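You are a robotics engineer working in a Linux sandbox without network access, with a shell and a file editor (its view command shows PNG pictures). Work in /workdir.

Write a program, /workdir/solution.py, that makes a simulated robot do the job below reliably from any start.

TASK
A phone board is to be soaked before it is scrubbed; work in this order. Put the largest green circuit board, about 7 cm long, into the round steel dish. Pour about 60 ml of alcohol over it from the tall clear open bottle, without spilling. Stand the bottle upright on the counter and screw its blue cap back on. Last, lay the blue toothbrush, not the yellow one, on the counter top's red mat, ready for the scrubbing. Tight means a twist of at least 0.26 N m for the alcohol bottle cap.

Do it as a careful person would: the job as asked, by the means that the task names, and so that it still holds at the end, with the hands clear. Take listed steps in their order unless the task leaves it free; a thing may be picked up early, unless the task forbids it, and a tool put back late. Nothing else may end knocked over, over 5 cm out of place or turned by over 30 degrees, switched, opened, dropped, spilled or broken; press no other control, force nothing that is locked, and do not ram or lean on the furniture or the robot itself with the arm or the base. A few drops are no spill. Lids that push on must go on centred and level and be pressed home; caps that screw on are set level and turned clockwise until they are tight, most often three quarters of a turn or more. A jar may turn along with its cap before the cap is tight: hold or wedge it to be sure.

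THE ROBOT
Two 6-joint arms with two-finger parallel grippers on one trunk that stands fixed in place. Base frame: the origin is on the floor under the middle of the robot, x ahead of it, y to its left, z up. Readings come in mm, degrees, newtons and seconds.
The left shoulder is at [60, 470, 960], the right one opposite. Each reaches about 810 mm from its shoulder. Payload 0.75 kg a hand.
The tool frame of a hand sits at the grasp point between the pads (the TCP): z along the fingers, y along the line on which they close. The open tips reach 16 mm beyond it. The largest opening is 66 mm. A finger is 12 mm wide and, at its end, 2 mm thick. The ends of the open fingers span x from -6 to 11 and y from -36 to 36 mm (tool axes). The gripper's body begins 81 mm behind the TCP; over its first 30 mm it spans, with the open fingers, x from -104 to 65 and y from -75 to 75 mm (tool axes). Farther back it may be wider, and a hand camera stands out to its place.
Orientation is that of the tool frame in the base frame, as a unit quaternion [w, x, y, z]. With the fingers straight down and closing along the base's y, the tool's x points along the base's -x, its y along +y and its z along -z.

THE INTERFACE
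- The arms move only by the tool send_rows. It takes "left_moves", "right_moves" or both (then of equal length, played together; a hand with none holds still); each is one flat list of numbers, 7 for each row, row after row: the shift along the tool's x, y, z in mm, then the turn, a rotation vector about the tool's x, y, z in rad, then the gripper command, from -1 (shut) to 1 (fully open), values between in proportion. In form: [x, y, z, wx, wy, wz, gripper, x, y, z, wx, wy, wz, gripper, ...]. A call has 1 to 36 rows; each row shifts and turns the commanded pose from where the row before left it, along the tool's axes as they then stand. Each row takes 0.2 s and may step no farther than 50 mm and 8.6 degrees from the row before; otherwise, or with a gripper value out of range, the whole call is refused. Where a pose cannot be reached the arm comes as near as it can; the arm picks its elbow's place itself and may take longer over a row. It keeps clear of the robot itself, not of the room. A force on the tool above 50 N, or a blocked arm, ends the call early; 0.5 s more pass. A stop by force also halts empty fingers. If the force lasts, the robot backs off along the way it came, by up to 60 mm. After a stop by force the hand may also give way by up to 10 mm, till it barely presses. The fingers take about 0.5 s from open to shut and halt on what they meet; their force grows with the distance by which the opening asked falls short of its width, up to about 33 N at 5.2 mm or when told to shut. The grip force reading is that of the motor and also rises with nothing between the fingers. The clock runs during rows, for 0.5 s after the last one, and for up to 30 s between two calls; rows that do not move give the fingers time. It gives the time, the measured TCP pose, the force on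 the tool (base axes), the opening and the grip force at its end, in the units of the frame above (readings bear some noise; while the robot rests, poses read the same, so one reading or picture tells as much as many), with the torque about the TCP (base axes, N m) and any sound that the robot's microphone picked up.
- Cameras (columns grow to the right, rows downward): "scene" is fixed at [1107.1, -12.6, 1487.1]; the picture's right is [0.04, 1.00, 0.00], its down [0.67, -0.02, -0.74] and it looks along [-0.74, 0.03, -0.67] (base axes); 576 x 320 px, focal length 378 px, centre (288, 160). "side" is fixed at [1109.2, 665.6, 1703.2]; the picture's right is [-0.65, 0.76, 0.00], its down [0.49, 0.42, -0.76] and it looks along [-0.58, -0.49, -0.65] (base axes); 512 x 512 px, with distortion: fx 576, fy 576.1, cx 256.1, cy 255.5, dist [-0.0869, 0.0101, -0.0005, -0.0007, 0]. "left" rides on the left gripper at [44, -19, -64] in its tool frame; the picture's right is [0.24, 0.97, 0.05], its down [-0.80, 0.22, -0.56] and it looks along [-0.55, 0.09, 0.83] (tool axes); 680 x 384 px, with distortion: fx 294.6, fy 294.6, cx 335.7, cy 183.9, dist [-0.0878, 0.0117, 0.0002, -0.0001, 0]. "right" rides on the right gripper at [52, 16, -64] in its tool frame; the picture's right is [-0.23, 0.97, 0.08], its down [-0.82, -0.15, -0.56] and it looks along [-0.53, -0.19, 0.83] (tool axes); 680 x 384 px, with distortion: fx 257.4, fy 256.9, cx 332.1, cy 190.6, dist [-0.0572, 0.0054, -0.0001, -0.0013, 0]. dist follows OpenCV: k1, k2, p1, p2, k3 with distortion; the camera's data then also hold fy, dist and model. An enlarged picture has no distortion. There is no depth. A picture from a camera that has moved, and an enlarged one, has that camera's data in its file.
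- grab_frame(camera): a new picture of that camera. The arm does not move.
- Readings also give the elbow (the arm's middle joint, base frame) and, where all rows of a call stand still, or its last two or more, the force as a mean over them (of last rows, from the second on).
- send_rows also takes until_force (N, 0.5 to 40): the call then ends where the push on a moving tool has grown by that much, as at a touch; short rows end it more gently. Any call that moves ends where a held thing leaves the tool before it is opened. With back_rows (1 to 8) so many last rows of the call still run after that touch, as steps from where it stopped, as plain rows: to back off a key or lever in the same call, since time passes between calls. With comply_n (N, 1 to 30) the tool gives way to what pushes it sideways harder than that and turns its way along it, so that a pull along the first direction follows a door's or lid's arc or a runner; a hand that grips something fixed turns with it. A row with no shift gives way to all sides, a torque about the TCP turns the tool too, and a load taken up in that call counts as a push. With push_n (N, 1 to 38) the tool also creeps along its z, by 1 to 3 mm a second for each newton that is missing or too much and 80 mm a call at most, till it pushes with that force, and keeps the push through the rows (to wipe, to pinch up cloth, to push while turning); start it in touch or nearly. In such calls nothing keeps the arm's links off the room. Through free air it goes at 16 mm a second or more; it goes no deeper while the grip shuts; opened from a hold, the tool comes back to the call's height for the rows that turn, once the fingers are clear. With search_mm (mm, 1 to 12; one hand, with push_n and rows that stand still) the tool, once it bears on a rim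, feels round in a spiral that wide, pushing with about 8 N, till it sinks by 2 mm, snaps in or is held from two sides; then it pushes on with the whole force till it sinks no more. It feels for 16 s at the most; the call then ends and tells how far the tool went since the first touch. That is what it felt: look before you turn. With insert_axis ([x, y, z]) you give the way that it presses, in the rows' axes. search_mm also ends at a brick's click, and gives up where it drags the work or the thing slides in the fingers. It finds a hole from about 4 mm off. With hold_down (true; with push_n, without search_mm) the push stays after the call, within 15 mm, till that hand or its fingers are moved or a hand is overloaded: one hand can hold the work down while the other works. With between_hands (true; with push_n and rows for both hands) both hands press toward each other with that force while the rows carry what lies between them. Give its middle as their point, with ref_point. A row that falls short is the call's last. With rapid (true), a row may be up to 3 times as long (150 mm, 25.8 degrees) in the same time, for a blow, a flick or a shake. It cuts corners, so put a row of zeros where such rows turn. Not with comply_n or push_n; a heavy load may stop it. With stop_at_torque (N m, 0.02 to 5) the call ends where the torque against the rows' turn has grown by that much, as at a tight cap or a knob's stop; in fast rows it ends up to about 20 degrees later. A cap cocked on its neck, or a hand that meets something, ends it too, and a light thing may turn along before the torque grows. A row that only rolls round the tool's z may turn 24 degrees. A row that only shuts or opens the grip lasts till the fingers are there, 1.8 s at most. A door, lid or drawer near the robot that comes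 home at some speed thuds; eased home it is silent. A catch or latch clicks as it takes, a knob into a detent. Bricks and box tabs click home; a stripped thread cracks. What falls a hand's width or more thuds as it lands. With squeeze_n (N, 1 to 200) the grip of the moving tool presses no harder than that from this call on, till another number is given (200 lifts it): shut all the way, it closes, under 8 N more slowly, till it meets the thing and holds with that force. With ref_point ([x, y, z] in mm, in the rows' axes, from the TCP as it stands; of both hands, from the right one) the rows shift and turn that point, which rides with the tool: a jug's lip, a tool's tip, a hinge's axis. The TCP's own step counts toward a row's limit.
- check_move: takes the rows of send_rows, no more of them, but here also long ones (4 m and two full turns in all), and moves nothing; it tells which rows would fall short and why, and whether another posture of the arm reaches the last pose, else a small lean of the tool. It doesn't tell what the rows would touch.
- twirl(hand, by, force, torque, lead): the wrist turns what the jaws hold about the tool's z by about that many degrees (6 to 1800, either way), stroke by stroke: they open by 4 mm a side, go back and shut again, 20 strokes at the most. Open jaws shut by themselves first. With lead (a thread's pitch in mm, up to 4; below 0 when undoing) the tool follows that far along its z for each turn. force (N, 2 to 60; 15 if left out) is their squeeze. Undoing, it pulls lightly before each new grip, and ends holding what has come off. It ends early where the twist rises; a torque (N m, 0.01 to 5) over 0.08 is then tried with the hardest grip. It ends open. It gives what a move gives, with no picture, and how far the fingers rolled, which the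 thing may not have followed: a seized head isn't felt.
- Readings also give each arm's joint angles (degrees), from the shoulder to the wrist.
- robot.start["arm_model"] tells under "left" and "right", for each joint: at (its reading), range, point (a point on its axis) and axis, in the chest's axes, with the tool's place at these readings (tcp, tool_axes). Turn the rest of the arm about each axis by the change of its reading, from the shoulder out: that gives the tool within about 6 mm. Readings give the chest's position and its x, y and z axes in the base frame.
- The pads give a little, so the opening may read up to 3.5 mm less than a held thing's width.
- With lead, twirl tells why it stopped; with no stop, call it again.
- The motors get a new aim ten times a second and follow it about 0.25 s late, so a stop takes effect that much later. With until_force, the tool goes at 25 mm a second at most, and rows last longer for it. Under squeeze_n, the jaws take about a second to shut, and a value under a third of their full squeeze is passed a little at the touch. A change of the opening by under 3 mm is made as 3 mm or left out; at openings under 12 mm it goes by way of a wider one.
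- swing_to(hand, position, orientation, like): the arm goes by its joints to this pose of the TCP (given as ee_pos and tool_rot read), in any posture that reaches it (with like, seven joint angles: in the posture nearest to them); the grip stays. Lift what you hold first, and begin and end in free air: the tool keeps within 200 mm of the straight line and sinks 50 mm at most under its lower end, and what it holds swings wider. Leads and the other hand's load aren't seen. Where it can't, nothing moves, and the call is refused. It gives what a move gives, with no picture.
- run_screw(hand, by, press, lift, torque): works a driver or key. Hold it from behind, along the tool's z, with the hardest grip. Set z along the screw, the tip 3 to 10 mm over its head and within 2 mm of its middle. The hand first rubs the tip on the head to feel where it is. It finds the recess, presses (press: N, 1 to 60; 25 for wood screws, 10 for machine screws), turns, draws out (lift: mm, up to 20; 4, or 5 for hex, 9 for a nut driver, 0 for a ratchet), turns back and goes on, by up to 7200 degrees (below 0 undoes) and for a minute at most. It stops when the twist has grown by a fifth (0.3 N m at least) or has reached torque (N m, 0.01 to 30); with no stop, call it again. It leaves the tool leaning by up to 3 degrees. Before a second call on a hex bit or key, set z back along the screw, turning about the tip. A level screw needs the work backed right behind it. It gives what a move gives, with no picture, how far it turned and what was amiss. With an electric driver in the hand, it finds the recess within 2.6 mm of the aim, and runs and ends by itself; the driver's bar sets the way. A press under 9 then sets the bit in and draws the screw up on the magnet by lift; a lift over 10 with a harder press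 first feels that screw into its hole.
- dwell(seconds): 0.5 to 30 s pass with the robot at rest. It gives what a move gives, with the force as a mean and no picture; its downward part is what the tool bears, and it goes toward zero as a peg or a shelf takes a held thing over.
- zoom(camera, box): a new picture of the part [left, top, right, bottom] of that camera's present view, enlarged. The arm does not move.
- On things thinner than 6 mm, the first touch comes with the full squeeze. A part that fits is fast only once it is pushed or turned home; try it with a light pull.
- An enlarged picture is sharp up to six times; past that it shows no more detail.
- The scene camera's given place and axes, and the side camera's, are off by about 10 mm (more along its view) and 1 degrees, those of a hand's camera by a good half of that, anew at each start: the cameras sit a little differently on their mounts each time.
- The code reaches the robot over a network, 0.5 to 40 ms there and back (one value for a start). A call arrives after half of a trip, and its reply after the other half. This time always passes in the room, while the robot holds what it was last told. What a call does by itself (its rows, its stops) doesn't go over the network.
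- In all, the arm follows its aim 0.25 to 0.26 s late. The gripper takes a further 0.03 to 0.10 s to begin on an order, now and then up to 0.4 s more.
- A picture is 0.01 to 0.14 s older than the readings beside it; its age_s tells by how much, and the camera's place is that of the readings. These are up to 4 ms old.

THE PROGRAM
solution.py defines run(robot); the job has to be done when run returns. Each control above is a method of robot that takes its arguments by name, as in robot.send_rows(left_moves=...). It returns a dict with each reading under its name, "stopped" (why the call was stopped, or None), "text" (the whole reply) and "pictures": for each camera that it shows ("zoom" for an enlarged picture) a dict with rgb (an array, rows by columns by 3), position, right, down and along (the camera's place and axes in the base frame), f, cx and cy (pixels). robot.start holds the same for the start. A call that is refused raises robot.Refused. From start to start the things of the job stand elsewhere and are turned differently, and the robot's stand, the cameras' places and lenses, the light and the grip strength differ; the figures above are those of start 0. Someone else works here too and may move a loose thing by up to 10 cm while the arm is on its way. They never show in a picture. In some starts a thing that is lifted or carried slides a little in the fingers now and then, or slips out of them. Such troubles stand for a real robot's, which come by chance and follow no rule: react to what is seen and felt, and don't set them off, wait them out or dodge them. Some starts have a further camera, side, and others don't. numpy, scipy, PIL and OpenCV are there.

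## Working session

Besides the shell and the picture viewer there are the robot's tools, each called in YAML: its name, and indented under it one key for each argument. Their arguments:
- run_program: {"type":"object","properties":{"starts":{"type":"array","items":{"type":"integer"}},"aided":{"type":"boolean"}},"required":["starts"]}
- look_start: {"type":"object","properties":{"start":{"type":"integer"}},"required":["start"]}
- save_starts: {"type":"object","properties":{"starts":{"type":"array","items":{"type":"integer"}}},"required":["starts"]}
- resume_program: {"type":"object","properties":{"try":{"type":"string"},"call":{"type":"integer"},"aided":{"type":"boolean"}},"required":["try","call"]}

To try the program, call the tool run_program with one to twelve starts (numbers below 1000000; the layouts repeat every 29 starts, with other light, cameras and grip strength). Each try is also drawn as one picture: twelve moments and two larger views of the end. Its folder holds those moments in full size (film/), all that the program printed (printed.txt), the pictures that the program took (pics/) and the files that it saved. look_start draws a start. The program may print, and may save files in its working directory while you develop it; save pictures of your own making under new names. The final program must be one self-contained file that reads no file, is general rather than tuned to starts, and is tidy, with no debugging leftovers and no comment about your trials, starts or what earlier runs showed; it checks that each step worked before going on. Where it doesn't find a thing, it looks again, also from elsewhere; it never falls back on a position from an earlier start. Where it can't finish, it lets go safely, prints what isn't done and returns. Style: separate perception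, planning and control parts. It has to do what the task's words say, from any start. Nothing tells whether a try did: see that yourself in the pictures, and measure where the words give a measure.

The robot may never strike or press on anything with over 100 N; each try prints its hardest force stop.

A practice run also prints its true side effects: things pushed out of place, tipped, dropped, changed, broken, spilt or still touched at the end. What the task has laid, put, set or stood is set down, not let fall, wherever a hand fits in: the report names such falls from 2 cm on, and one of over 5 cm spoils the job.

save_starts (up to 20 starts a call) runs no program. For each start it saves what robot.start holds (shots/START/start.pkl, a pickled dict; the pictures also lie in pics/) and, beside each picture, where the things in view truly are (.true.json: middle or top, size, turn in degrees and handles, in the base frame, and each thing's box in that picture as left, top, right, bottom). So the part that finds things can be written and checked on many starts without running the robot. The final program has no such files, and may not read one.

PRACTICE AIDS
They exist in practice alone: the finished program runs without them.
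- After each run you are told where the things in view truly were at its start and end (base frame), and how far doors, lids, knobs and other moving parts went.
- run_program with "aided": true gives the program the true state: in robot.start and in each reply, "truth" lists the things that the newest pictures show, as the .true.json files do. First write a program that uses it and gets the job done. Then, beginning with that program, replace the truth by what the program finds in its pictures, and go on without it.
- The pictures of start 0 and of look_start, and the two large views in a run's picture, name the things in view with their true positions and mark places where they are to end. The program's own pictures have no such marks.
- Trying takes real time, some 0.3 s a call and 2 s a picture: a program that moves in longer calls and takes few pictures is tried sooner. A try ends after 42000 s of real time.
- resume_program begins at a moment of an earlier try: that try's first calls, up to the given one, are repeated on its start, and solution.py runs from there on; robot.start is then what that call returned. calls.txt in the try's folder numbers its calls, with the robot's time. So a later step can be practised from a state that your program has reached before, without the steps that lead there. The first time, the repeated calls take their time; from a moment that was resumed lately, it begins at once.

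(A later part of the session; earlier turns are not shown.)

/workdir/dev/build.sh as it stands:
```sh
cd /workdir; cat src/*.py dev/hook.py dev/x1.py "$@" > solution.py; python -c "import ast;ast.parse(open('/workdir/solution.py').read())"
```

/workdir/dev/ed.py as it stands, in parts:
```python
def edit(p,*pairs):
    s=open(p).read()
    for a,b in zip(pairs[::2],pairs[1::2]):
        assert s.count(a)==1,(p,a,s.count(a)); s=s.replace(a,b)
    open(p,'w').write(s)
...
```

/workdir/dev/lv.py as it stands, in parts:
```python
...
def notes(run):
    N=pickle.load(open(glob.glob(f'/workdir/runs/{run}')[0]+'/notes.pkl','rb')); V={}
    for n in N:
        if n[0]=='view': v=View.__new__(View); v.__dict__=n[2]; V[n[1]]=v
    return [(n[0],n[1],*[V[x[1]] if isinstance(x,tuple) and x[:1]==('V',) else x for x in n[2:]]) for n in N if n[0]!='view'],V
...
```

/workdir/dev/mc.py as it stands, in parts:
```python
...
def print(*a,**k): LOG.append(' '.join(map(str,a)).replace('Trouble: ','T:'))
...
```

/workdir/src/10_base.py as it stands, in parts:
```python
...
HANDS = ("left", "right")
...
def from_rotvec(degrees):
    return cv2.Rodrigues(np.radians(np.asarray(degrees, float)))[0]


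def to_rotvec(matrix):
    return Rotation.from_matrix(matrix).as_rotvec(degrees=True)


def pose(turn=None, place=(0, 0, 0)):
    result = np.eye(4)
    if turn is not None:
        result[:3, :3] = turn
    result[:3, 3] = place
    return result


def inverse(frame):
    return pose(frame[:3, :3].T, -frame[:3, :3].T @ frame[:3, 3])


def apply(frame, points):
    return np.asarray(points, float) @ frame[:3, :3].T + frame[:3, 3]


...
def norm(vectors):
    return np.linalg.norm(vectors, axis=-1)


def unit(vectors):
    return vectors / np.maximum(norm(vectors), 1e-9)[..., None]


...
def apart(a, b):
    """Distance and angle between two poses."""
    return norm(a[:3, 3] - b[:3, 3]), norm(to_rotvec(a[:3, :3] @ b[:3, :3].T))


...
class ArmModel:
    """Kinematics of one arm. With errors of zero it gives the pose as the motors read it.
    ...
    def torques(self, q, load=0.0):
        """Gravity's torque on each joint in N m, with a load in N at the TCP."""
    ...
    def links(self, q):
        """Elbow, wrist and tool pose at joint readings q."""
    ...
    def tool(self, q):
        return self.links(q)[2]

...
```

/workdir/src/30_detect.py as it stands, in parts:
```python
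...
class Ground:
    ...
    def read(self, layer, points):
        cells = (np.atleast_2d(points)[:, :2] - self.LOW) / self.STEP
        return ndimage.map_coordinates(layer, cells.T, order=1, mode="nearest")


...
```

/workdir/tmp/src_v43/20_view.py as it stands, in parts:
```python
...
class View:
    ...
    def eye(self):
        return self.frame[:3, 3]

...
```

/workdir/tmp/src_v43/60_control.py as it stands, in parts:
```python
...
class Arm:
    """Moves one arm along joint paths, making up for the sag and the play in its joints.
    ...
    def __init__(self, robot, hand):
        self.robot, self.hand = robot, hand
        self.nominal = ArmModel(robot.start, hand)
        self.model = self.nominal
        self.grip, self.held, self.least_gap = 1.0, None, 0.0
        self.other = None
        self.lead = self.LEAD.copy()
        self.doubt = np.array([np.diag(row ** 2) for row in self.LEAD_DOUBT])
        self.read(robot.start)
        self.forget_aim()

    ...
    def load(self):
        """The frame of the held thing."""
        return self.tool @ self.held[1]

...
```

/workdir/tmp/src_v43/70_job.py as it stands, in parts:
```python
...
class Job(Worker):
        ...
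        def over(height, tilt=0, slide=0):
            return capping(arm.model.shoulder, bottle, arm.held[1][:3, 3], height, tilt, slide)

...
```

```bash
cd /workdir && export OMP_NUM_THREADS=1 && cat > tmp/q3.py <<'E'
exec(open('/workdir/dev/lv.py').read())
def res(d,h):
    st,log=pickle.load(open(f'{d}/log.pkl','rb'))
    N=pickle.load(open(f'{d}/notes.pkl','rb')); M=ArmModel(st,h); out=[]
    for n in N:
        if n[0]=='sent' and n[2]==h:
            aim,q,goal,way=n[3:7]; t=M.torques(q); lead=(Arm.LEAD*np.c_[t,way,way*abs(t)]).sum(1)
            out.append((n[1],q,aim-q-lead,M.links(aim)[1]-M.links(q+lead)[1],way,log[n[1]-1][2][h+'_ee_pos']-M.tool(np.array(log[n[1]-1][2][h+'_joint angles'])[M.MOVING])[:3,3]))
    return out,M
if __name__=='__main__':
    o,M=res('runs/'+sys.argv[1],sys.argv[2]); print(M.crank,M.upper,M.fore,M.hand,M.shoulder)
    for r in o[:int(sys.argv[3])]: print(r[0],r[1][:3].round(),r[2],r[3].round(1),r[4][:3].round(),r[5].round(1))
E
python tmp/q3.py 045_start302 right 66
```

```text
11.233094160031122 305.82051925925447 299.9977333247703 199.71935309328438 [  60. -470.  960.]
28 [ 29. -15.  96.] [ 0.22 -0.15  0.08 -0.07  0.27 -0.11] [-1.2  0.5  0.2] [ 1. -1. -1.] [-0.3 -0.   0.2]
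30 [15.  8. 97.] [-0.25 -0.38  0.73  0.4  -0.44 -0.35] [-1.9 -2.3 -1.1] [-1.  1.  1.] [-0.2  0.3 -0.7]
32 [68. 27. 46.] [ 0.07 -0.11 -0.03  0.09  0.    0.02] [-0.8 -0.4  1. ] [ 1.  1. -1.] [-0.1  0.2  0.3]
34 [ 57. -10. 120.] [-0.09 -0.04 -0.19  0.22 -0.17 -0.3 ] [ 0.4 -0.1  1.1] [-1. -1.  1.] [ 0.1 -0.3 -0.1]
36 [ 30. -27. 106.] [ 0.19 -0.01  0.21 -0.3  -0.23  0.33] [-0.2  0.7 -1. ] [-1. -1. -1.] [-0.1  0.2 -0.1]
38 [  4. -14. 123.] [-0.37 -0.26  0.06  0.27  0.25 -0.84] [-0.9 -1.8  0.9] [-1.  1.  1.] [-0.   0.  -0.1]
40 [68. 24. 39.] [-0.14  0.58 -0.89 -0.07 -0.09 -0.11] [ 1.6  1.2 -0.4] [ 1.  1. -1.] [-0.2 -0.1  0.3]
42 [19. 21. 65.] [-0.02  0.38 -0.01  0.07 -0.17  0.13] [ 1.9  0.5 -2.9] [-1. -1.  1.] [ 0.5 -0.2 -0.2]
44 [78. 24. 67.] [ 0.07 -0.79 -0.29 -0.01  0.18 -0.05] [-1.3 -3.2  8.1] [1. 1. 1.] [-0.1 -0.2  0.1]
46 [-8. -2. 83.] [ 0.02 -0.18  0.18  0.21 -0.01  0.42] [-0.9  0.3  0.1] [-1. -1.  1.] [-0.2 -0.2 -0.2]
48 [ -5. -14. 100.] [-0.13 -0.08  0.08  0.14  0.23 -0.09] [-0.5 -0.6 -0. ] [ 1. -1.  1.] [-0.  -0.2  0.1]
50 [ 15. -32. 109.] [-0.22 -0.06 -0.35 -0.16  0.37 -0.06] [-0.6 -0.9  2. ] [ 1. -1.  1.] [-0.  -0.2 -0.2]
52 [ 14. -13.  98.] [-0.06 -0.31  0.25  0.14 -0.11 -0.32] [-1.6 -0.7  0.3] [-1.  1. -1.] [ 0.2 -0.3 -0.1]
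53 [ 15. -14.  98.] [ 0.07 -0.04  0.13  0.    0.11  0.2 ] [-0.2  0.3 -0.5] [ 1. -1. -1.] [ 0.2 -0.3  0. ]
80 [ 59.  33. 110.] [-0.19 -0.42  0.47 -0.22 -0.31  0.12] [ 0.2 -2.2  1.4] [1. 1. 1.] [ 0.  -0.2  0.3]
82 [ 56.  37. 106.] [ 0.02 -0.38  0.29 -0.37  0.18  0.05] [-0.7 -0.8  1.8] [-1.  1. -1.] [-0.2  0.2  0.2]
84 [ 55.  38. 103.] [-0.06 -0.32  0.14 -0.35  0.2   0.31] [ 0.1 -0.6  1.9] [-1.  1. -1.] [-0.1  0.7  0.7]
85 [ 53.  39. 100.] [ 0.15  0.08 -0.04 -0.23  0.74  0.33] [-0.8  0.8 -0.4] [-1.  1. -1.] [ 0.3 -0.4 -0.4]
86 [52. 41. 98.] [-0.05 -0.09 -0.09 -0.21  0.09  0.1 ] [0.6 0.1 1. ] [-1.  1. -1.] [-0.2  0.3  0.6]
87 [52. 41. 98.] [ 0.04 -0.14  0.06  0.01  0.32  0.2 ] [-0.3  0.1  0.9] [-1.  1. -1.] [-0.   0.7  0.2]
89 [ 61.  28. 123.] [ 0.27 -0.1   0.41 -0.02  0.23 -0.1 ] [-2.3 -0.8 -0.5] [ 1. -1.  1.] [ 0.1 -0.4  0.2]
91 [ 61.  28. 123.] [ 0.08 -0.09  0.47 -0.01  0.12 -0.1 ] [-1.4 -1.6 -0.8] [ 1. -1.  1.] [ 0.2 -0.3  0.2]
94 [ 64.  25. 114.] [ 0.35  0.03 -0.   -0.42  0.73  0.83] [-2.1  1.  -0.2] [ 1.  1. -1.] [-0.2  0.2  0.4]
97 [70. 39. 92.] [ 0.12 -0.25  0.07 -0.57 -0.05  0.24] [-1.   0.1  1.8] [ 1.  1. -1.] [-0.1  0.3  0.1]
100 [70. 42. 87.] [ 0.09  0.03 -0.37 -0.37  0.31  0.18] [-0.3  1.4  1.3] [ 1.  1. -1.] [-0.1  0.2  0.2]
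101 [69. 38. 94.] [-0.08  0.17 -0.1  -0.01  0.13 -0.01] [ 0.8  0.1 -0.9] [-1. -1.  1.] [ 0.5 -0.3  0.1]
102 [ 61.  28. 123.] [-0.13  0.04  0.42 -0.77  0.7   0.85] [-0.2 -2.1 -1.3] [-1.  1.  1.] [ 0.2 -0.2  0.4]
104 [ 61.  28. 123.] [-0.03 -0.05  0.39 -0.3   0.43  0.55] [-0.7 -1.6 -0.7] [-1.  1.  1.] [0.4 0.1 0.3]
106 [ 65.  26. 114.] [ 0.1  -0.18  0.11 -0.34  0.19  0.54] [-0.8 -0.2  0.9] [ 1.  1. -1.] [-0.   0.2  0. ]
109 [70. 41. 88.] [-0.07 -0.32  0.23 -0.6  -0.2   0.31] [ 0.3 -0.9  1.7] [ 1.  1. -1.] [-0.1  0.3  0.4]
112 [71. 45. 83.] [ 0.1  -0.08  0.07 -0.38 -0.04  0.43] [-0.9  0.1  0.4] [ 1.  1. -1.] [0.1 0.2 0. ]
113 [69. 40. 91.] [-0.01  0.28  0.34 -0.38 -0.16  0.5 ] [-0.3 -0.9 -3.7] [-1. -1.  1.] [ 0.1 -0.1 -0.1]
114 [ 61.  27. 122.] [-0.01 -0.01  0.29 -0.19  0.49  0.26] [-0.6 -1.2 -0.7] [-1.  1.  1.] [ 0.4 -0.4  0. ]
116 [ 61.  28. 122.] [ 0.16  0.13 -0.13  0.07  0.43  0.1 ] [-0.5  0.9 -0.4] [-1.  1. -1.] [ 0.2 -0.3 -0.1]
120 [ 47.  32. 113.] [-0.03  0.03 -0.4   0.18  0.18  0.23] [1.3 1.1 1. ] [-1.  1. -1.] [0.1 0.1 0.2]
122 [ 47.  32. 113.] [-0.03  0.06 -0.44  0.18  0.17  0.24] [1.4 1.2 1. ] [-1.  1. -1.] [0.1 0.1 0.2]
123 [ 46.  33. 113.] [ 0.14 -0.12 -0.01  0.38  0.2  -0.1 ] [-0.6  0.7  0.8] [-1.  1.  1.] [-0.1  0.2 -0.2]
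124 [ 47.  33. 112.] [ 0.02  0.03  0.09 -0.23  0.39  0.12] [-0.4 -0.2 -0.5] [ 1.  1. -1.] [ 0.4 -0.3  0.7]
125 [ 47.  34. 112.] [ 0.09  0.03  0.03 -0.18  0.58  0.14] [-0.5  0.3 -0.3] [ 1.  1. -1.] [ 0.1 -0.4  0.1]
126 [ 47.  35. 112.] [ 0.01  0.17 -0.05 -0.69  0.79  0.46] [-0.   0.1 -1. ] [ 1.  1. -1.] [ 0.2 -0.2  0. ]
127 [ 47.  35. 112.] [-0.02  0.    0.19 -0.07  0.4   0.3 ] [-0.5 -0.7 -0.6] [ 1.  1. -1.] [-0.1  0.1  0.1]
128 [ 47.  35. 112.] [-0.02  0.18  0.13  0.16  0.23  0.23] [-0.4 -0.6 -1.6] [ 1.  1. -1.] [-0.1  0.1 -0.5]
129 [ 47.  35. 112.] [ 0.01 -0.06  0.11 -0.11  0.38  0.14] [-0.4 -0.3  0. ] [0. 0. 0.] [0.1 0.2 0.4]
130 [ 47.  35. 112.] [ 0.01 -0.06  0.11 -0.11  0.38  0.24] [-0.4 -0.3  0. ] [0. 0. 0.] [0.1 0.2 0.4]
131 [ 52.  28. 125.] [ 0.03  0.24  0.44 -0.44  0.32  0.29] [-1.4 -1.6 -2.5] [ 1. -1.  1.] [-0.1  0.1 -0.4]
133 [ 15. -13.  98.] [ 0.01 -0.61  0.98 -0.04 -0.44  0.06] [-2.9 -0.7 -2.1] [-1. -1. -1.] [-0.2  0.3 -0.3]
134 [ 15. -13.  97.] [ 0.18 -0.57  1.11 -0.09 -0.54  0.16] [-2.8  0.2 -3. ] [-1. -1. -1.] [-0.  -0.3  0.2]
135 [41. 29. 87.] [-0.16 -0.22  0.41 -0.1  -0.24 -0.02] [-0.2 -1.9 -0.1] [1. 1. 1.] [0.2 0.2 0.3]
137 [41. 32. 89.] [-0.19 -0.26  0.63  0.   -0.5  -0.04] [-0.5 -2.5 -0.7] [1. 1. 1.] [ 0.1 -0.1  0. ]
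139 [41. 33. 90.] [ 0.12 -0.29  0.39 -0.1  -0.65 -0.05] [-1.7 -0.2  0.7] [1. 1. 1.] [ 0.2  0.1 -0.2]
140 [41. 34. 90.] [ 0.11 -0.17  0.54  0.12 -0.52 -0.02] [-1.9 -0.4 -1. ] [-1.  1.  1.] [-0.4 -0.3 -0.5]
141 [41. 34. 90.] [ 0.08 -0.34  0.5   0.01 -0.22  0.29] [-1.8 -0.6  0.6] [-1.  1.  1.] [-0.3  0.  -0. ]
142 [41. 33. 90.] [ 0.06  0.01  0.46  0.39 -0.52 -0.05] [-1.2 -0.4 -2.2] [ 1. -1. -1.] [ 0.3 -0.1  0.3]
143 [41. 34. 90.] [ 0.06 -0.4   0.92 -0.03 -0.66  0.37] [-2.6 -1.6 -0.7] [-1.  1.  1.] [-0.5  0.3  0.1]
144 [41. 33. 90.] [ 0.1   0.03  0.69 -0.17 -0.61  0.06] [-1.9 -0.6 -3.4] [ 1. -1. -1.] [-0.2  0.2  0. ]
145 [41. 34. 90.] [-0.08 -0.15  0.63  0.15 -0.64 -0.03] [-1.1 -1.8 -1.5] [-1.  1.  1.] [-0.4 -0.4 -0.8]
146 [41. 33. 90.] [ 0.02  0.33  0.49 -0.17 -0.69 -0.13] [-0.7 -0.4 -4.9] [ 1. -1. -1.] [-0.4 -0.1 -0.3]
147 [41. 34. 90.] [-0.06 -0.15  0.52  0.05 -0.28  0.2 ] [-0.9 -1.5 -1. ] [-1.  1.  1.] [0.2 0.1 0.2]
148 [41. 34. 90.] [ 0.04 -0.45  0.52  0.05 -0.28  0.1 ] [-1.6 -1.   1.4] [-1.  1.  1.] [0.2 0.  0.2]
149 [41. 32. 89.] [-0.01  0.08  0.68  0.07 -0.81 -0.17] [-1.1 -1.1 -3.8] [-1. -1. -1.] [ 0.3 -0.3 -0.1]
150 [ 15.   1. 130.] [-0.22 -0.11  0.53  0.18 -0.55 -0.19] [-1.7 -1.6 -1.5] [-1.  1.  1.] [0.  0.2 0.1]
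159 [39. 47. 32.] [ 0.11 -0.98  2.07 -0.05 -1.38  0.35] [-2.  -0.3 -1.2] [ 1.  1. -1.] [ 0.3  0.  -0.2]
160 [39. 47. 32.] [ 0.11 -1.27  2.58 -0.05 -1.58  0.55] [-2.4 -0.7 -1. ] [ 1.  1. -1.] [ 0.3  0.  -0.1]
162 [38. 46. 34.] [ 0.15 -0.85  2.59  0.01 -1.54  0.42] [-1.5  0.6 -5.2] [-1. -1.  1.] [-0.  -0.1 -0.2]
163 [39. 45. 36.] [ 0.09 -0.75  2.35  0.04 -1.4   0.23] [-1.2  0.1 -5. ] [ 1. -1.  1.] [ 0.3 -0.4  0. ]
164 [39. 45. 37.] [ 0.21 -0.92  2.85 -0.11 -1.81  0.48] [-2.2  0.8 -6. ] [ 1. -1.  1.] [ 0.3 -0.4 -0. ]
```

```bash
cd /workdir && export OMP_NUM_THREADS=1 && cat > tmp/q4.py <<'E'
__name__='x'
exec(open('/workdir/tmp/q3.py').read())
st,log=pickle.load(open('runs/045_start302/log.pkl','rb'))
for i in (131,133):
    n,k,r=log[i-1]; print(i,r['text'][:900]); R=np.reshape(k['right_moves'],(-1,7)); print(len(R),norm(R[:,:3]).round(),np.degrees(norm(R[:,3:6])).round(1), log[i-2][2].get('t'))
# drift (radial wrist residual) by phase, all runs
for d in sorted(glob.glob('runs/04[0135]_start*')):
    L=[l.split() for l in open(d+'/notes.txt')]; S=[int(l[0]) for l in L if len(l)>2 and l[2]=='step']+[9999]
    H=[int(l[0]) for l in L if len(l)>2 and l[2]=='neck']
    s=d[5:]
    for h in HANDS:
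        o,M=res(d,h); s+=' |'
        for a,b in [(S[0],S[1]),(S[1],S[2]),(S[2],S[3]),(S[4],H[0]),(S[5],9999)]:
            v=[r[3]@unit(M.links(r[1])[1]-M.shoulder) for r in o if a<r[0]<=b]
            s+=' %5.1f'%np.median(v) if len(v)>2 else '     .'
    print(s)
E
python tmp/q4.py
```

```text
131 t: 266.7
left_ee_pos: [341.1, 399.5, 1093.3]
left_tool_rot: [0.007, 0.464, 0.886, 0.015]
left_ft_force: [13.0, -2.8, 6.1]
left_mean force: [12.87, -3.65, 6.85]
left_wrist_torque: [-0.1, -0.02, -0.03]
left_finger_gap: 66.0
left_finger_force: 0.0
left_joint angles: [15.1, -13.7, 0.0, 98.4, -1.6, 94.1, -40.3]
left_elbow: [48.0, 472.9, 1265.9]
right_ee_pos: [436.3, -131.9, 869.8]
right_tool_rot: [0.577, -0.17, 0.788, 0.128]
right_ft_force: [9.6, 9.5, -9.5]
right_mean force: [9.52, 9.68, -9.8]
right_wrist_torque: [-0.21, 0.34, 0.24]
right_finger_gap: 65.8
right_finger_force: 0.1
right_joint angles: [51.8, 27.8, 0.0, 125.2, -145.0, 49.2, 164.5]
right_elbow: [179.2, -319.3, 1197.8]
right joints allow a turn about the tool's z of: [10.0, -340.0]
chest position: [-0.1, -0.0, 960.2]
chest axes: [[1.0, 0.0, 0.0], [0.0, 1.0, 0.0], [0.0, 0.0, 1.0]]
10 [10.  9.  9.  9.  9.  9.  9.  5.  0.  0.] [0.8 0.1 0.1 0.1 0.1 0.1 0.1 0.  0.  0. ] 264.2
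133 t: 272.7
left_ee_pos: [341.1, 399.5, 1093.2]
left_tool_rot: [0.007, 0.464, 0.886, 0.015]
left_ft_force: [13.1, -3.9, 6.2]
left_mean force: [12.82, -3.49, 6.9]
left_wrist_torque: [-0.07, 0.03, -0.09]
left_finger_gap: 66.0
left_finger_force: 0.0
left_joint angles: [15.1, -13.7, 0.0, 98.4, -1.6, 94.1, -40.3]
left_elbow: [48.0, 472.9, 1265.9]
right_ee_pos: [339.2, -407.3, 1094.7]
right_tool_rot: [-0.014, -0.454, 0.891, -0.025]
right_ft_force: [-1.2, 2.4, -10.2]
right_mean force: [-0.81, 1.1, -9.45]
right_wrist_torque: [-0.01, -0.37, -0.06]
right_finger_gap: 65.8
right_finger_force: 0.1
right_joint angles: [14.8, -13.0, 0.0, 97.5, -3.2, 96.4, -39.5]
right_elbow: [51.0, -472.1, 1266.2]
right joints allow a turn about the tool's z of: [210.0, -130.0]
chest position: [-0.1, -0.0, 960.2]
chest axes: [[1.0, 0.0, 0.0], [0.0, 1.0, 0.0], [0.0, 0.0, 1.0]]
27 [19. 38. 37. 34. 40. 36. 34. 33. 31. 29. 27. 25. 22. 20. 18. 16. 15. 14. 13. 13. 13. 13. 14. 14.  7.  0.  0.] [0.8 0.8 0.1 4.4 7.7 7.5 7.4 7.4 7.4 7.4 7.4 7.4 7.3 7.3 7.3 7.3 7.3 7.4 7.3 7.3 7.3 7.4 7.4 7.4 3.7 0.  0. ] None
040_start200 |   0.8   0.4     .   0.8     . |   0.3     .  -0.3  -0.7  -0.1
040_start201 |   0.5   0.7     .   0.0     . |   0.5     .   1.3  -0.2   0.8
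040_start202 |   0.2   0.0     .   0.4     . |   0.2     .   0.3  -0.2   0.3
040_start203 |   0.1   0.2     .  -0.5     . |   0.9     .   0.0  -0.1   0.4
040_start204 |  -0.1  -0.2     .   0.1     . |   0.7   0.3  -0.1   0.1   0.2
040_start205 |  -0.9   0.0     .  -0.0     . |   0.4     .  -0.1   0.2  -0.1
040_start206 |   0.0  -1.1     .  -0.7     . |  -0.0     .  -0.2   0.3     .
040_start207 |  -0.2   0.5     .   0.8     . |   0.1     .   0.2  -0.1  -0.1
040_start208 |  -0.3   0.0     .  -0.5     . |   0.2     .   0.5   0.2   0.5
040_start209 |  -0.4  -0.6     .  -0.7     . |  -0.0     .   0.3  -0.1   0.2
041_start206 |  -0.1  -0.3     .  -0.2     . |  -0.7     .  -0.3  -0.3   0.3
041_start210 |   0.1  -0.5   0.7   0.9     . |   0.0     .     .   0.3   0.5
041_start211 |   0.8  -0.1     .   0.6     . |  -0.3     .  -1.5  -1.8   0.3
041_start212 |   0.4   0.2     .   0.7     . |  -0.1     .  -0.5  -0.2  -0.1
041_start213 |  -0.1   0.1     .   0.1     . |   0.2     .  -0.3   1.1   0.2
041_start214 |   0.8   0.6     .  -1.3     . |   0.3     .  -0.7  -0.1   0.7
041_start215 |   0.3  -0.0     .   1.4     . |   0.1     .  -0.7  -0.0   0.1
041_start216 |   0.4  -0.9     .  -1.7     . |   0.8     .   0.4   2.0  -0.5
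041_start217 |   0.1  -0.5  -0.8  -1.8     . |  -0.3  -0.2     .   0.5  -0.1
041_start218 |   0.0  -0.1     .   0.1     . |  -0.1     .  -0.9  -0.6   0.2
043_start219 |   0.5  -0.7  -0.4  -0.3     . |   0.1     .     .  -0.4   0.6
043_start220 |   0.1   0.3     .   0.9     . |  -0.1     .  -0.2  -1.2  -0.1
043_start221 |   0.5  -0.5     .   0.8     . |   0.6     .   0.4   1.7   0.0
043_start222 |  -0.5  -0.2     .   0.4     . |  -0.2     .  -0.5  -0.6   0.4
043_start223 |  -0.3  -1.2  -0.4   0.1     . |  -0.3     .     .   0.1   0.4
043_start224 |   0.3   0.5     .   0.1     . |   0.1     .  -0.9  -2.1   0.1
043_start225 |  -0.0  -0.3     .   0.5     . |   0.7     .   0.9   1.4   0.1
043_start226 |   0.4   0.3     .   0.5     . |   0.6     .  -0.3  -1.3   0.1
043_start227 |  -0.1   0.1  -0.3  -0.3     . |   0.1     .  -1.2   0.1  -0.4
043_start228 |  -0.5  -0.1     .  -0.9     . |   0.3     .  -0.1   0.2  -0.4
045_start302 |   0.1   0.5     .   0.8     . |  -0.3     .  -0.5  -2.1   0.4
```

```bash
cd /workdir && export OMP_NUM_THREADS=1 && cat > tmp/q5.py <<'E'
__name__='x'
exec(open('/workdir/tmp/q3.py').read())
H=[(1,9),(2,9),(9,3),(9,4),(1,3),(1,4),(2,3),(2,4)]
X={k:[] for k in H}; Y=[]
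for d in sorted(glob.glob('runs/04[135]_start*')):
    st,log=pickle.load(open(f'{d}/log.pkl','rb')); h='right'
    o,M=res(d,h); o={r[0]:r for r in o}
    T=None
    for i,(n,k,r) in enumerate(log):
        if isinstance(r,str) or r.get('stopped'): break
        if n=='swing_to' and k['hand']==h:
            T0=pose(Rotation.from_quat(np.array(k['orientation'])[[1,2,3,0]]).as_matrix(),k['position']); T={x:T0.copy() for x in H}
        if n=='send_rows' and h+'_moves' in k:
            for row in np.reshape(k[h+'_moves'],(-1,7)):
                T0=T0@pose(from_rotvec(np.degrees(row[3:6])),row[:3])
                for a,b in H: T[a,b]=T[a,b]@pose(from_rotvec(np.degrees(row[3:6].round(b))),row[:3].round(a))
            if i+1 in o and i>60:
                Y.append(o[i+1][3])
                for x in H: X[x].append(apply(T0,[0,0,-200])-apply(T[x],[0,0,-200]))
Y=np.array(Y)[:,:2]; ok=norm(Y)<5
for x in H:
    A=np.array(X[x])[ok,:2].ravel(); print(x,A.std().round(2),np.corrcoef(A,Y[ok].ravel())[0,1].round(2),Y[ok].std().round(2),(Y[ok].ravel()-A).std().round(2))
E
python tmp/q5.py
```

```text
(1, 9) 0.79 0.66 1.13 0.85
(2, 9) 0.06 -0.08 1.13 1.14
(9, 3) 2.67 0.11 1.13 2.78
(9, 4) 0.22 0.24 1.13 1.1
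(1, 3) 2.92 0.28 1.13 2.82
(1, 4) 0.9 0.65 1.13 0.88
(2, 3) 2.65 0.11 1.13 2.77
(2, 4) 0.22 0.22 1.13 1.1
```

```bash
cd /workdir && export OMP_NUM_THREADS=1 && cat > tmp/q5.py <<'E'
__name__='x'
exec(open('/workdir/tmp/q3.py').read())
H={'none':lambda w:np.degrees(w),'r4':lambda w:np.degrees(w.round(4)),'r5':lambda w:np.degrees(w.round(5)),'d2':lambda w:np.degrees(w).round(2),'d1':lambda w:np.degrees(w).round(1),'d3':lambda w:np.degrees(w).round(3)}
X={k:[] for k in H}; Y=[]; G=[]
for g,(d,h) in enumerate(itertools.product(sorted(glob.glob('runs/04[0135]_start*')),HANDS)):
    st,log=pickle.load(open(f'{d}/log.pkl','rb'))
    o,M=res(d,h); o={r[0]:r for r in o}
    T=None
    for i,(n,k,r) in enumerate(log):
        if isinstance(r,str) or r.get('stopped'): break
        if n=='swing_to' and k['hand']==h:
            T0=pose(Rotation.from_quat(np.array(k['orientation'])[[1,2,3,0]]).as_matrix(),k['position']); T={x:T0.copy() for x in H}
        if n=='send_rows' and h+'_moves' in k:
            for row in np.reshape(k[h+'_moves'],(-1,7)):
                T0=T0@pose(from_rotvec(np.degrees(row[3:6])),row[:3])
                for x in H: T[x]=T[x]@pose(from_rotvec(H[x](row[3:6])),row[:3].round(1))
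            if i+1 in o:
                Y.append(o[i+1][3]); G.append(g)
                for x in H: X[x].append(apply(T0,[0,0,-200])-apply(T[x],[0,0,-200]))
Y=np.array(Y)[:,:2]; ok=norm(Y)<5; B=np.array(X['none'])[ok,:2].ravel(); R=Y[ok].ravel()-B
print('slope of the shifts', B@Y[ok].ravel()/(B@B))
for x in list(H)[1:]:
    A=np.array(X[x])[ok,:2].ravel()-B; print(x,A.std().round(2),'slope',(A@R/(A@A)).round(2),R.std().round(3),(R-A).std().round(3))
E
python tmp/q5.py; sed -n '/def forget_aim/,/def play/p' src/60_control.py; grep -n "\.aim\b" src/*.py; cat dev/ed.py
```

```text
slope of the shifts 0.8954870919448749
r4 0.17 slope -0.1 0.868 0.887
r5 0.01 slope -0.79 0.868 0.869
d2 0.3 slope 0.76 0.868 0.839
d1 3.2 slope 0.0 0.868 3.302
d3 0.02 slope 0.88 0.868 0.868
    def forget_aim(self):
        """After a stop the robot holds each arm where it is, so its aim can only be guessed."""
        self.goal, self.way, self.trim = self.q.copy(), np.zeros(6), np.zeros(6)
        self.aim, self.aim_known = self._aim_for(self.q), False

    def _terms(self, q, way):
        load = 1.7 if self.held and self.held[0] == "bottle" else 0.0
        torques = self.nominal.torques(q, load)
        return np.c_[torques, way, way * np.abs(torques)]

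    def _aim_for(self, q):
        return q + (self.lead * self._terms(q, self.way)).sum(1) + self.trim

    def _learn(self, moved):
        for joint in np.flatnonzero(moved):
            terms = self._terms(self.q, self.way)[joint]
            surprise = (self.aim - self.q)[joint] - self.lead[joint] @ terms
            if abs(surprise) < 0.7:
                spread = self.doubt[joint] @ terms
                gain = spread / (terms @ spread + 0.02)
                self.lead[joint] += gain * surprise
                self.doubt[joint] -= np.outer(gain, spread)

    def swing(self, q):
        """Go to a posture by the joints; this also makes the robot's command known exactly."""
        self.goal, self.way, self.trim = q, np.zeros(6), np.zeros(6)
        self.aim, self.aim_known = self._aim_for(q), True
        tool = self.nominal.tool(self.aim)
        quaternion = Rotation.from_matrix(tool[:3, :3]).as_quat()[[3, 0, 1, 2]]
        self.read(self.call(self.robot.swing_to, hand=self.hand, position=tool[:3, 3].tolist(),
                            orientation=quaternion.tolist(), like=np.insert(q, 2, 0).tolist()))

    def regain_aim(self):
        if not self.aim_known:
            with suppress(Trouble):
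                self.swing(self.q)

    def send(self, aims, **options):
        """Command these joint aims, one a row."""
        for first in range(0, len(aims), 36):
            rows = []
            for aim in aims[first:first + 36]:
                step = inverse(self.nominal.tool(self.aim)) @ self.nominal.tool(aim)
                rows += [*step[:3, 3], *np.radians(to_rotvec(step[:3, :3])), self.grip]
                self.aim = np.array(aim)
            moves = {self.hand + "_moves": [float(value) for value in rows]}
            self.read(self.call(self.robot.send_rows, **moves, **options))
            note("sent", self.hand, self.aim, self.q, self.goal, self.way)
            if self.reply["stopped"]:
                self.forget_aim()
                self.other.forget_aim()
                raise Trouble(f"the {self.hand} arm stopped: {self.reply['stopped']}")
            if np.abs(self.q - self.aim).max() > 9:
                self.forget_aim()
                raise Trouble(f"the {self.hand} arm didn't follow its path")
            if "out of reach" in self.reply["text"]:
                self.forget_aim()
            if self.lost_load:
                raise Trouble(f"the {self.held[0]} slipped from the {self.hand} hand")

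    def play(self, goals):
src/60_control.py:53:        self.aim, self.aim_known = self._aim_for(self.q), False
src/60_control.py:66:            surprise = (self.aim - self.q)[joint] - self.lead[joint] @ terms
src/60_control.py:76:        self.aim, self.aim_known = self._aim_for(q), True
src/60_control.py:77:        tool = self.nominal.tool(self.aim)
src/60_control.py:92:                step = inverse(self.nominal.tool(self.aim)) @ self.nominal.tool(aim)
src/60_control.py:94:                self.aim = np.array(aim)
src/60_control.py:97:            note("sent", self.hand, self.aim, self.q, self.goal, self.way)
src/60_control.py:102:            if np.abs(self.q - self.aim).max() > 9:
src/60_control.py:118:            aims += fine_steps(self.nominal, (aims or [self.aim])[-1], self._aim_for(goal), 49, 8.4)
src/60_control.py:235:            self.send([self.aim] * 3)
src/60_control.py:240:        self.send([self.aim] * 5, squeeze_n=HANDLING[name].squeeze)
src/60_control.py:247:        self.send([self.aim] * 2, squeeze_n=200)
def edit(p,*pairs):
    s=open(p).read()
    for a,b in zip(pairs[::2],pairs[1::2]):
        assert s.count(a)==1,(p,a,s.count(a)); s=s.replace(a,b)
    open(p,'w').write(s)
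def cut(p,a,b,new):
    s=open(p).read(); i=s.index(a); j=s.index(b,i+1) if b else len(s); open(p,'w').write(s[:i]+new+s[j:])
```

```bash
cd /workdir && export OMP_NUM_THREADS=1 && python - <<'E'
exec(open('dev/ed.py').read())
edit('src/60_control.py',
'''    def send(self, aims, **options):
        """Command these joint aims, one a row."""
        for first in range(0, len(aims), 36):
            rows = []
            for aim in aims[first:first + 36]:
                step = inverse(self.nominal.tool(self.aim)) @ self.nominal.tool(aim)
                rows += [*step[:3, 3], *np.radians(to_rotvec(step[:3, :3])), self.grip]
                self.aim = np.array(aim)
            moves = {self.hand + "_moves": [float(value) for value in rows]}
''',
'''    def _row_to(self, aim):
        """The row that leads on to an aim. The robot rounds rows, so the rest is carried over."""
        step = self.unsent @ inverse(self.nominal.tool(self.aim)) @ self.nominal.tool(aim)
        shift, turn = step[:3, 3].round(1), to_rotvec(step[:3, :3]).round(2)
        self.aim, self.unsent = np.array(aim), inverse(pose(from_rotvec(turn), shift)) @ step
        return [*shift, *np.radians(turn), self.grip]

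    def send(self, aims, **options):
        """Command these joint aims, one a row."""
        for first in range(0, len(aims), 36):
            rows = [self._row_to(aim) for aim in aims[first:first + 36]]
            moves = {self.hand + "_moves": np.ravel(rows).tolist()}
''',
'''        self.other = None
''','''        self.other, self.unsent = None, pose()
''')
E
cat > tmp/q6.py <<'E'
exec(open('/workdir/dev/lv.py').read())
class F:
    start=pickle.load(open('shots/0/start.pkl','rb'))
a=Arm(F,'right'); T=a.nominal.tool(a.aim); rng=np.random.default_rng(0); nz=0
for i in range(3000):
    for j,aim in enumerate([a.aim+rng.normal(0,2,6)]*3):
        r=np.array(a._row_to(aim)); T=T@pose(from_rotvec(np.degrees(r[3:6]).round(2)),r[:3].round(1)); nz+=j==2 and r[:6].any()
print(apart(T,a.nominal.tool(a.aim)),nz,abs(a.unsent[:3,:3]@a.unsent[:3,:3].T-np.eye(3)).max())
E
python tmp/q6.py && sh dev/build.sh
```

```text
(0.016040683804426012, 0.0063513882590319135) 0 1.687538997430238e-13
```

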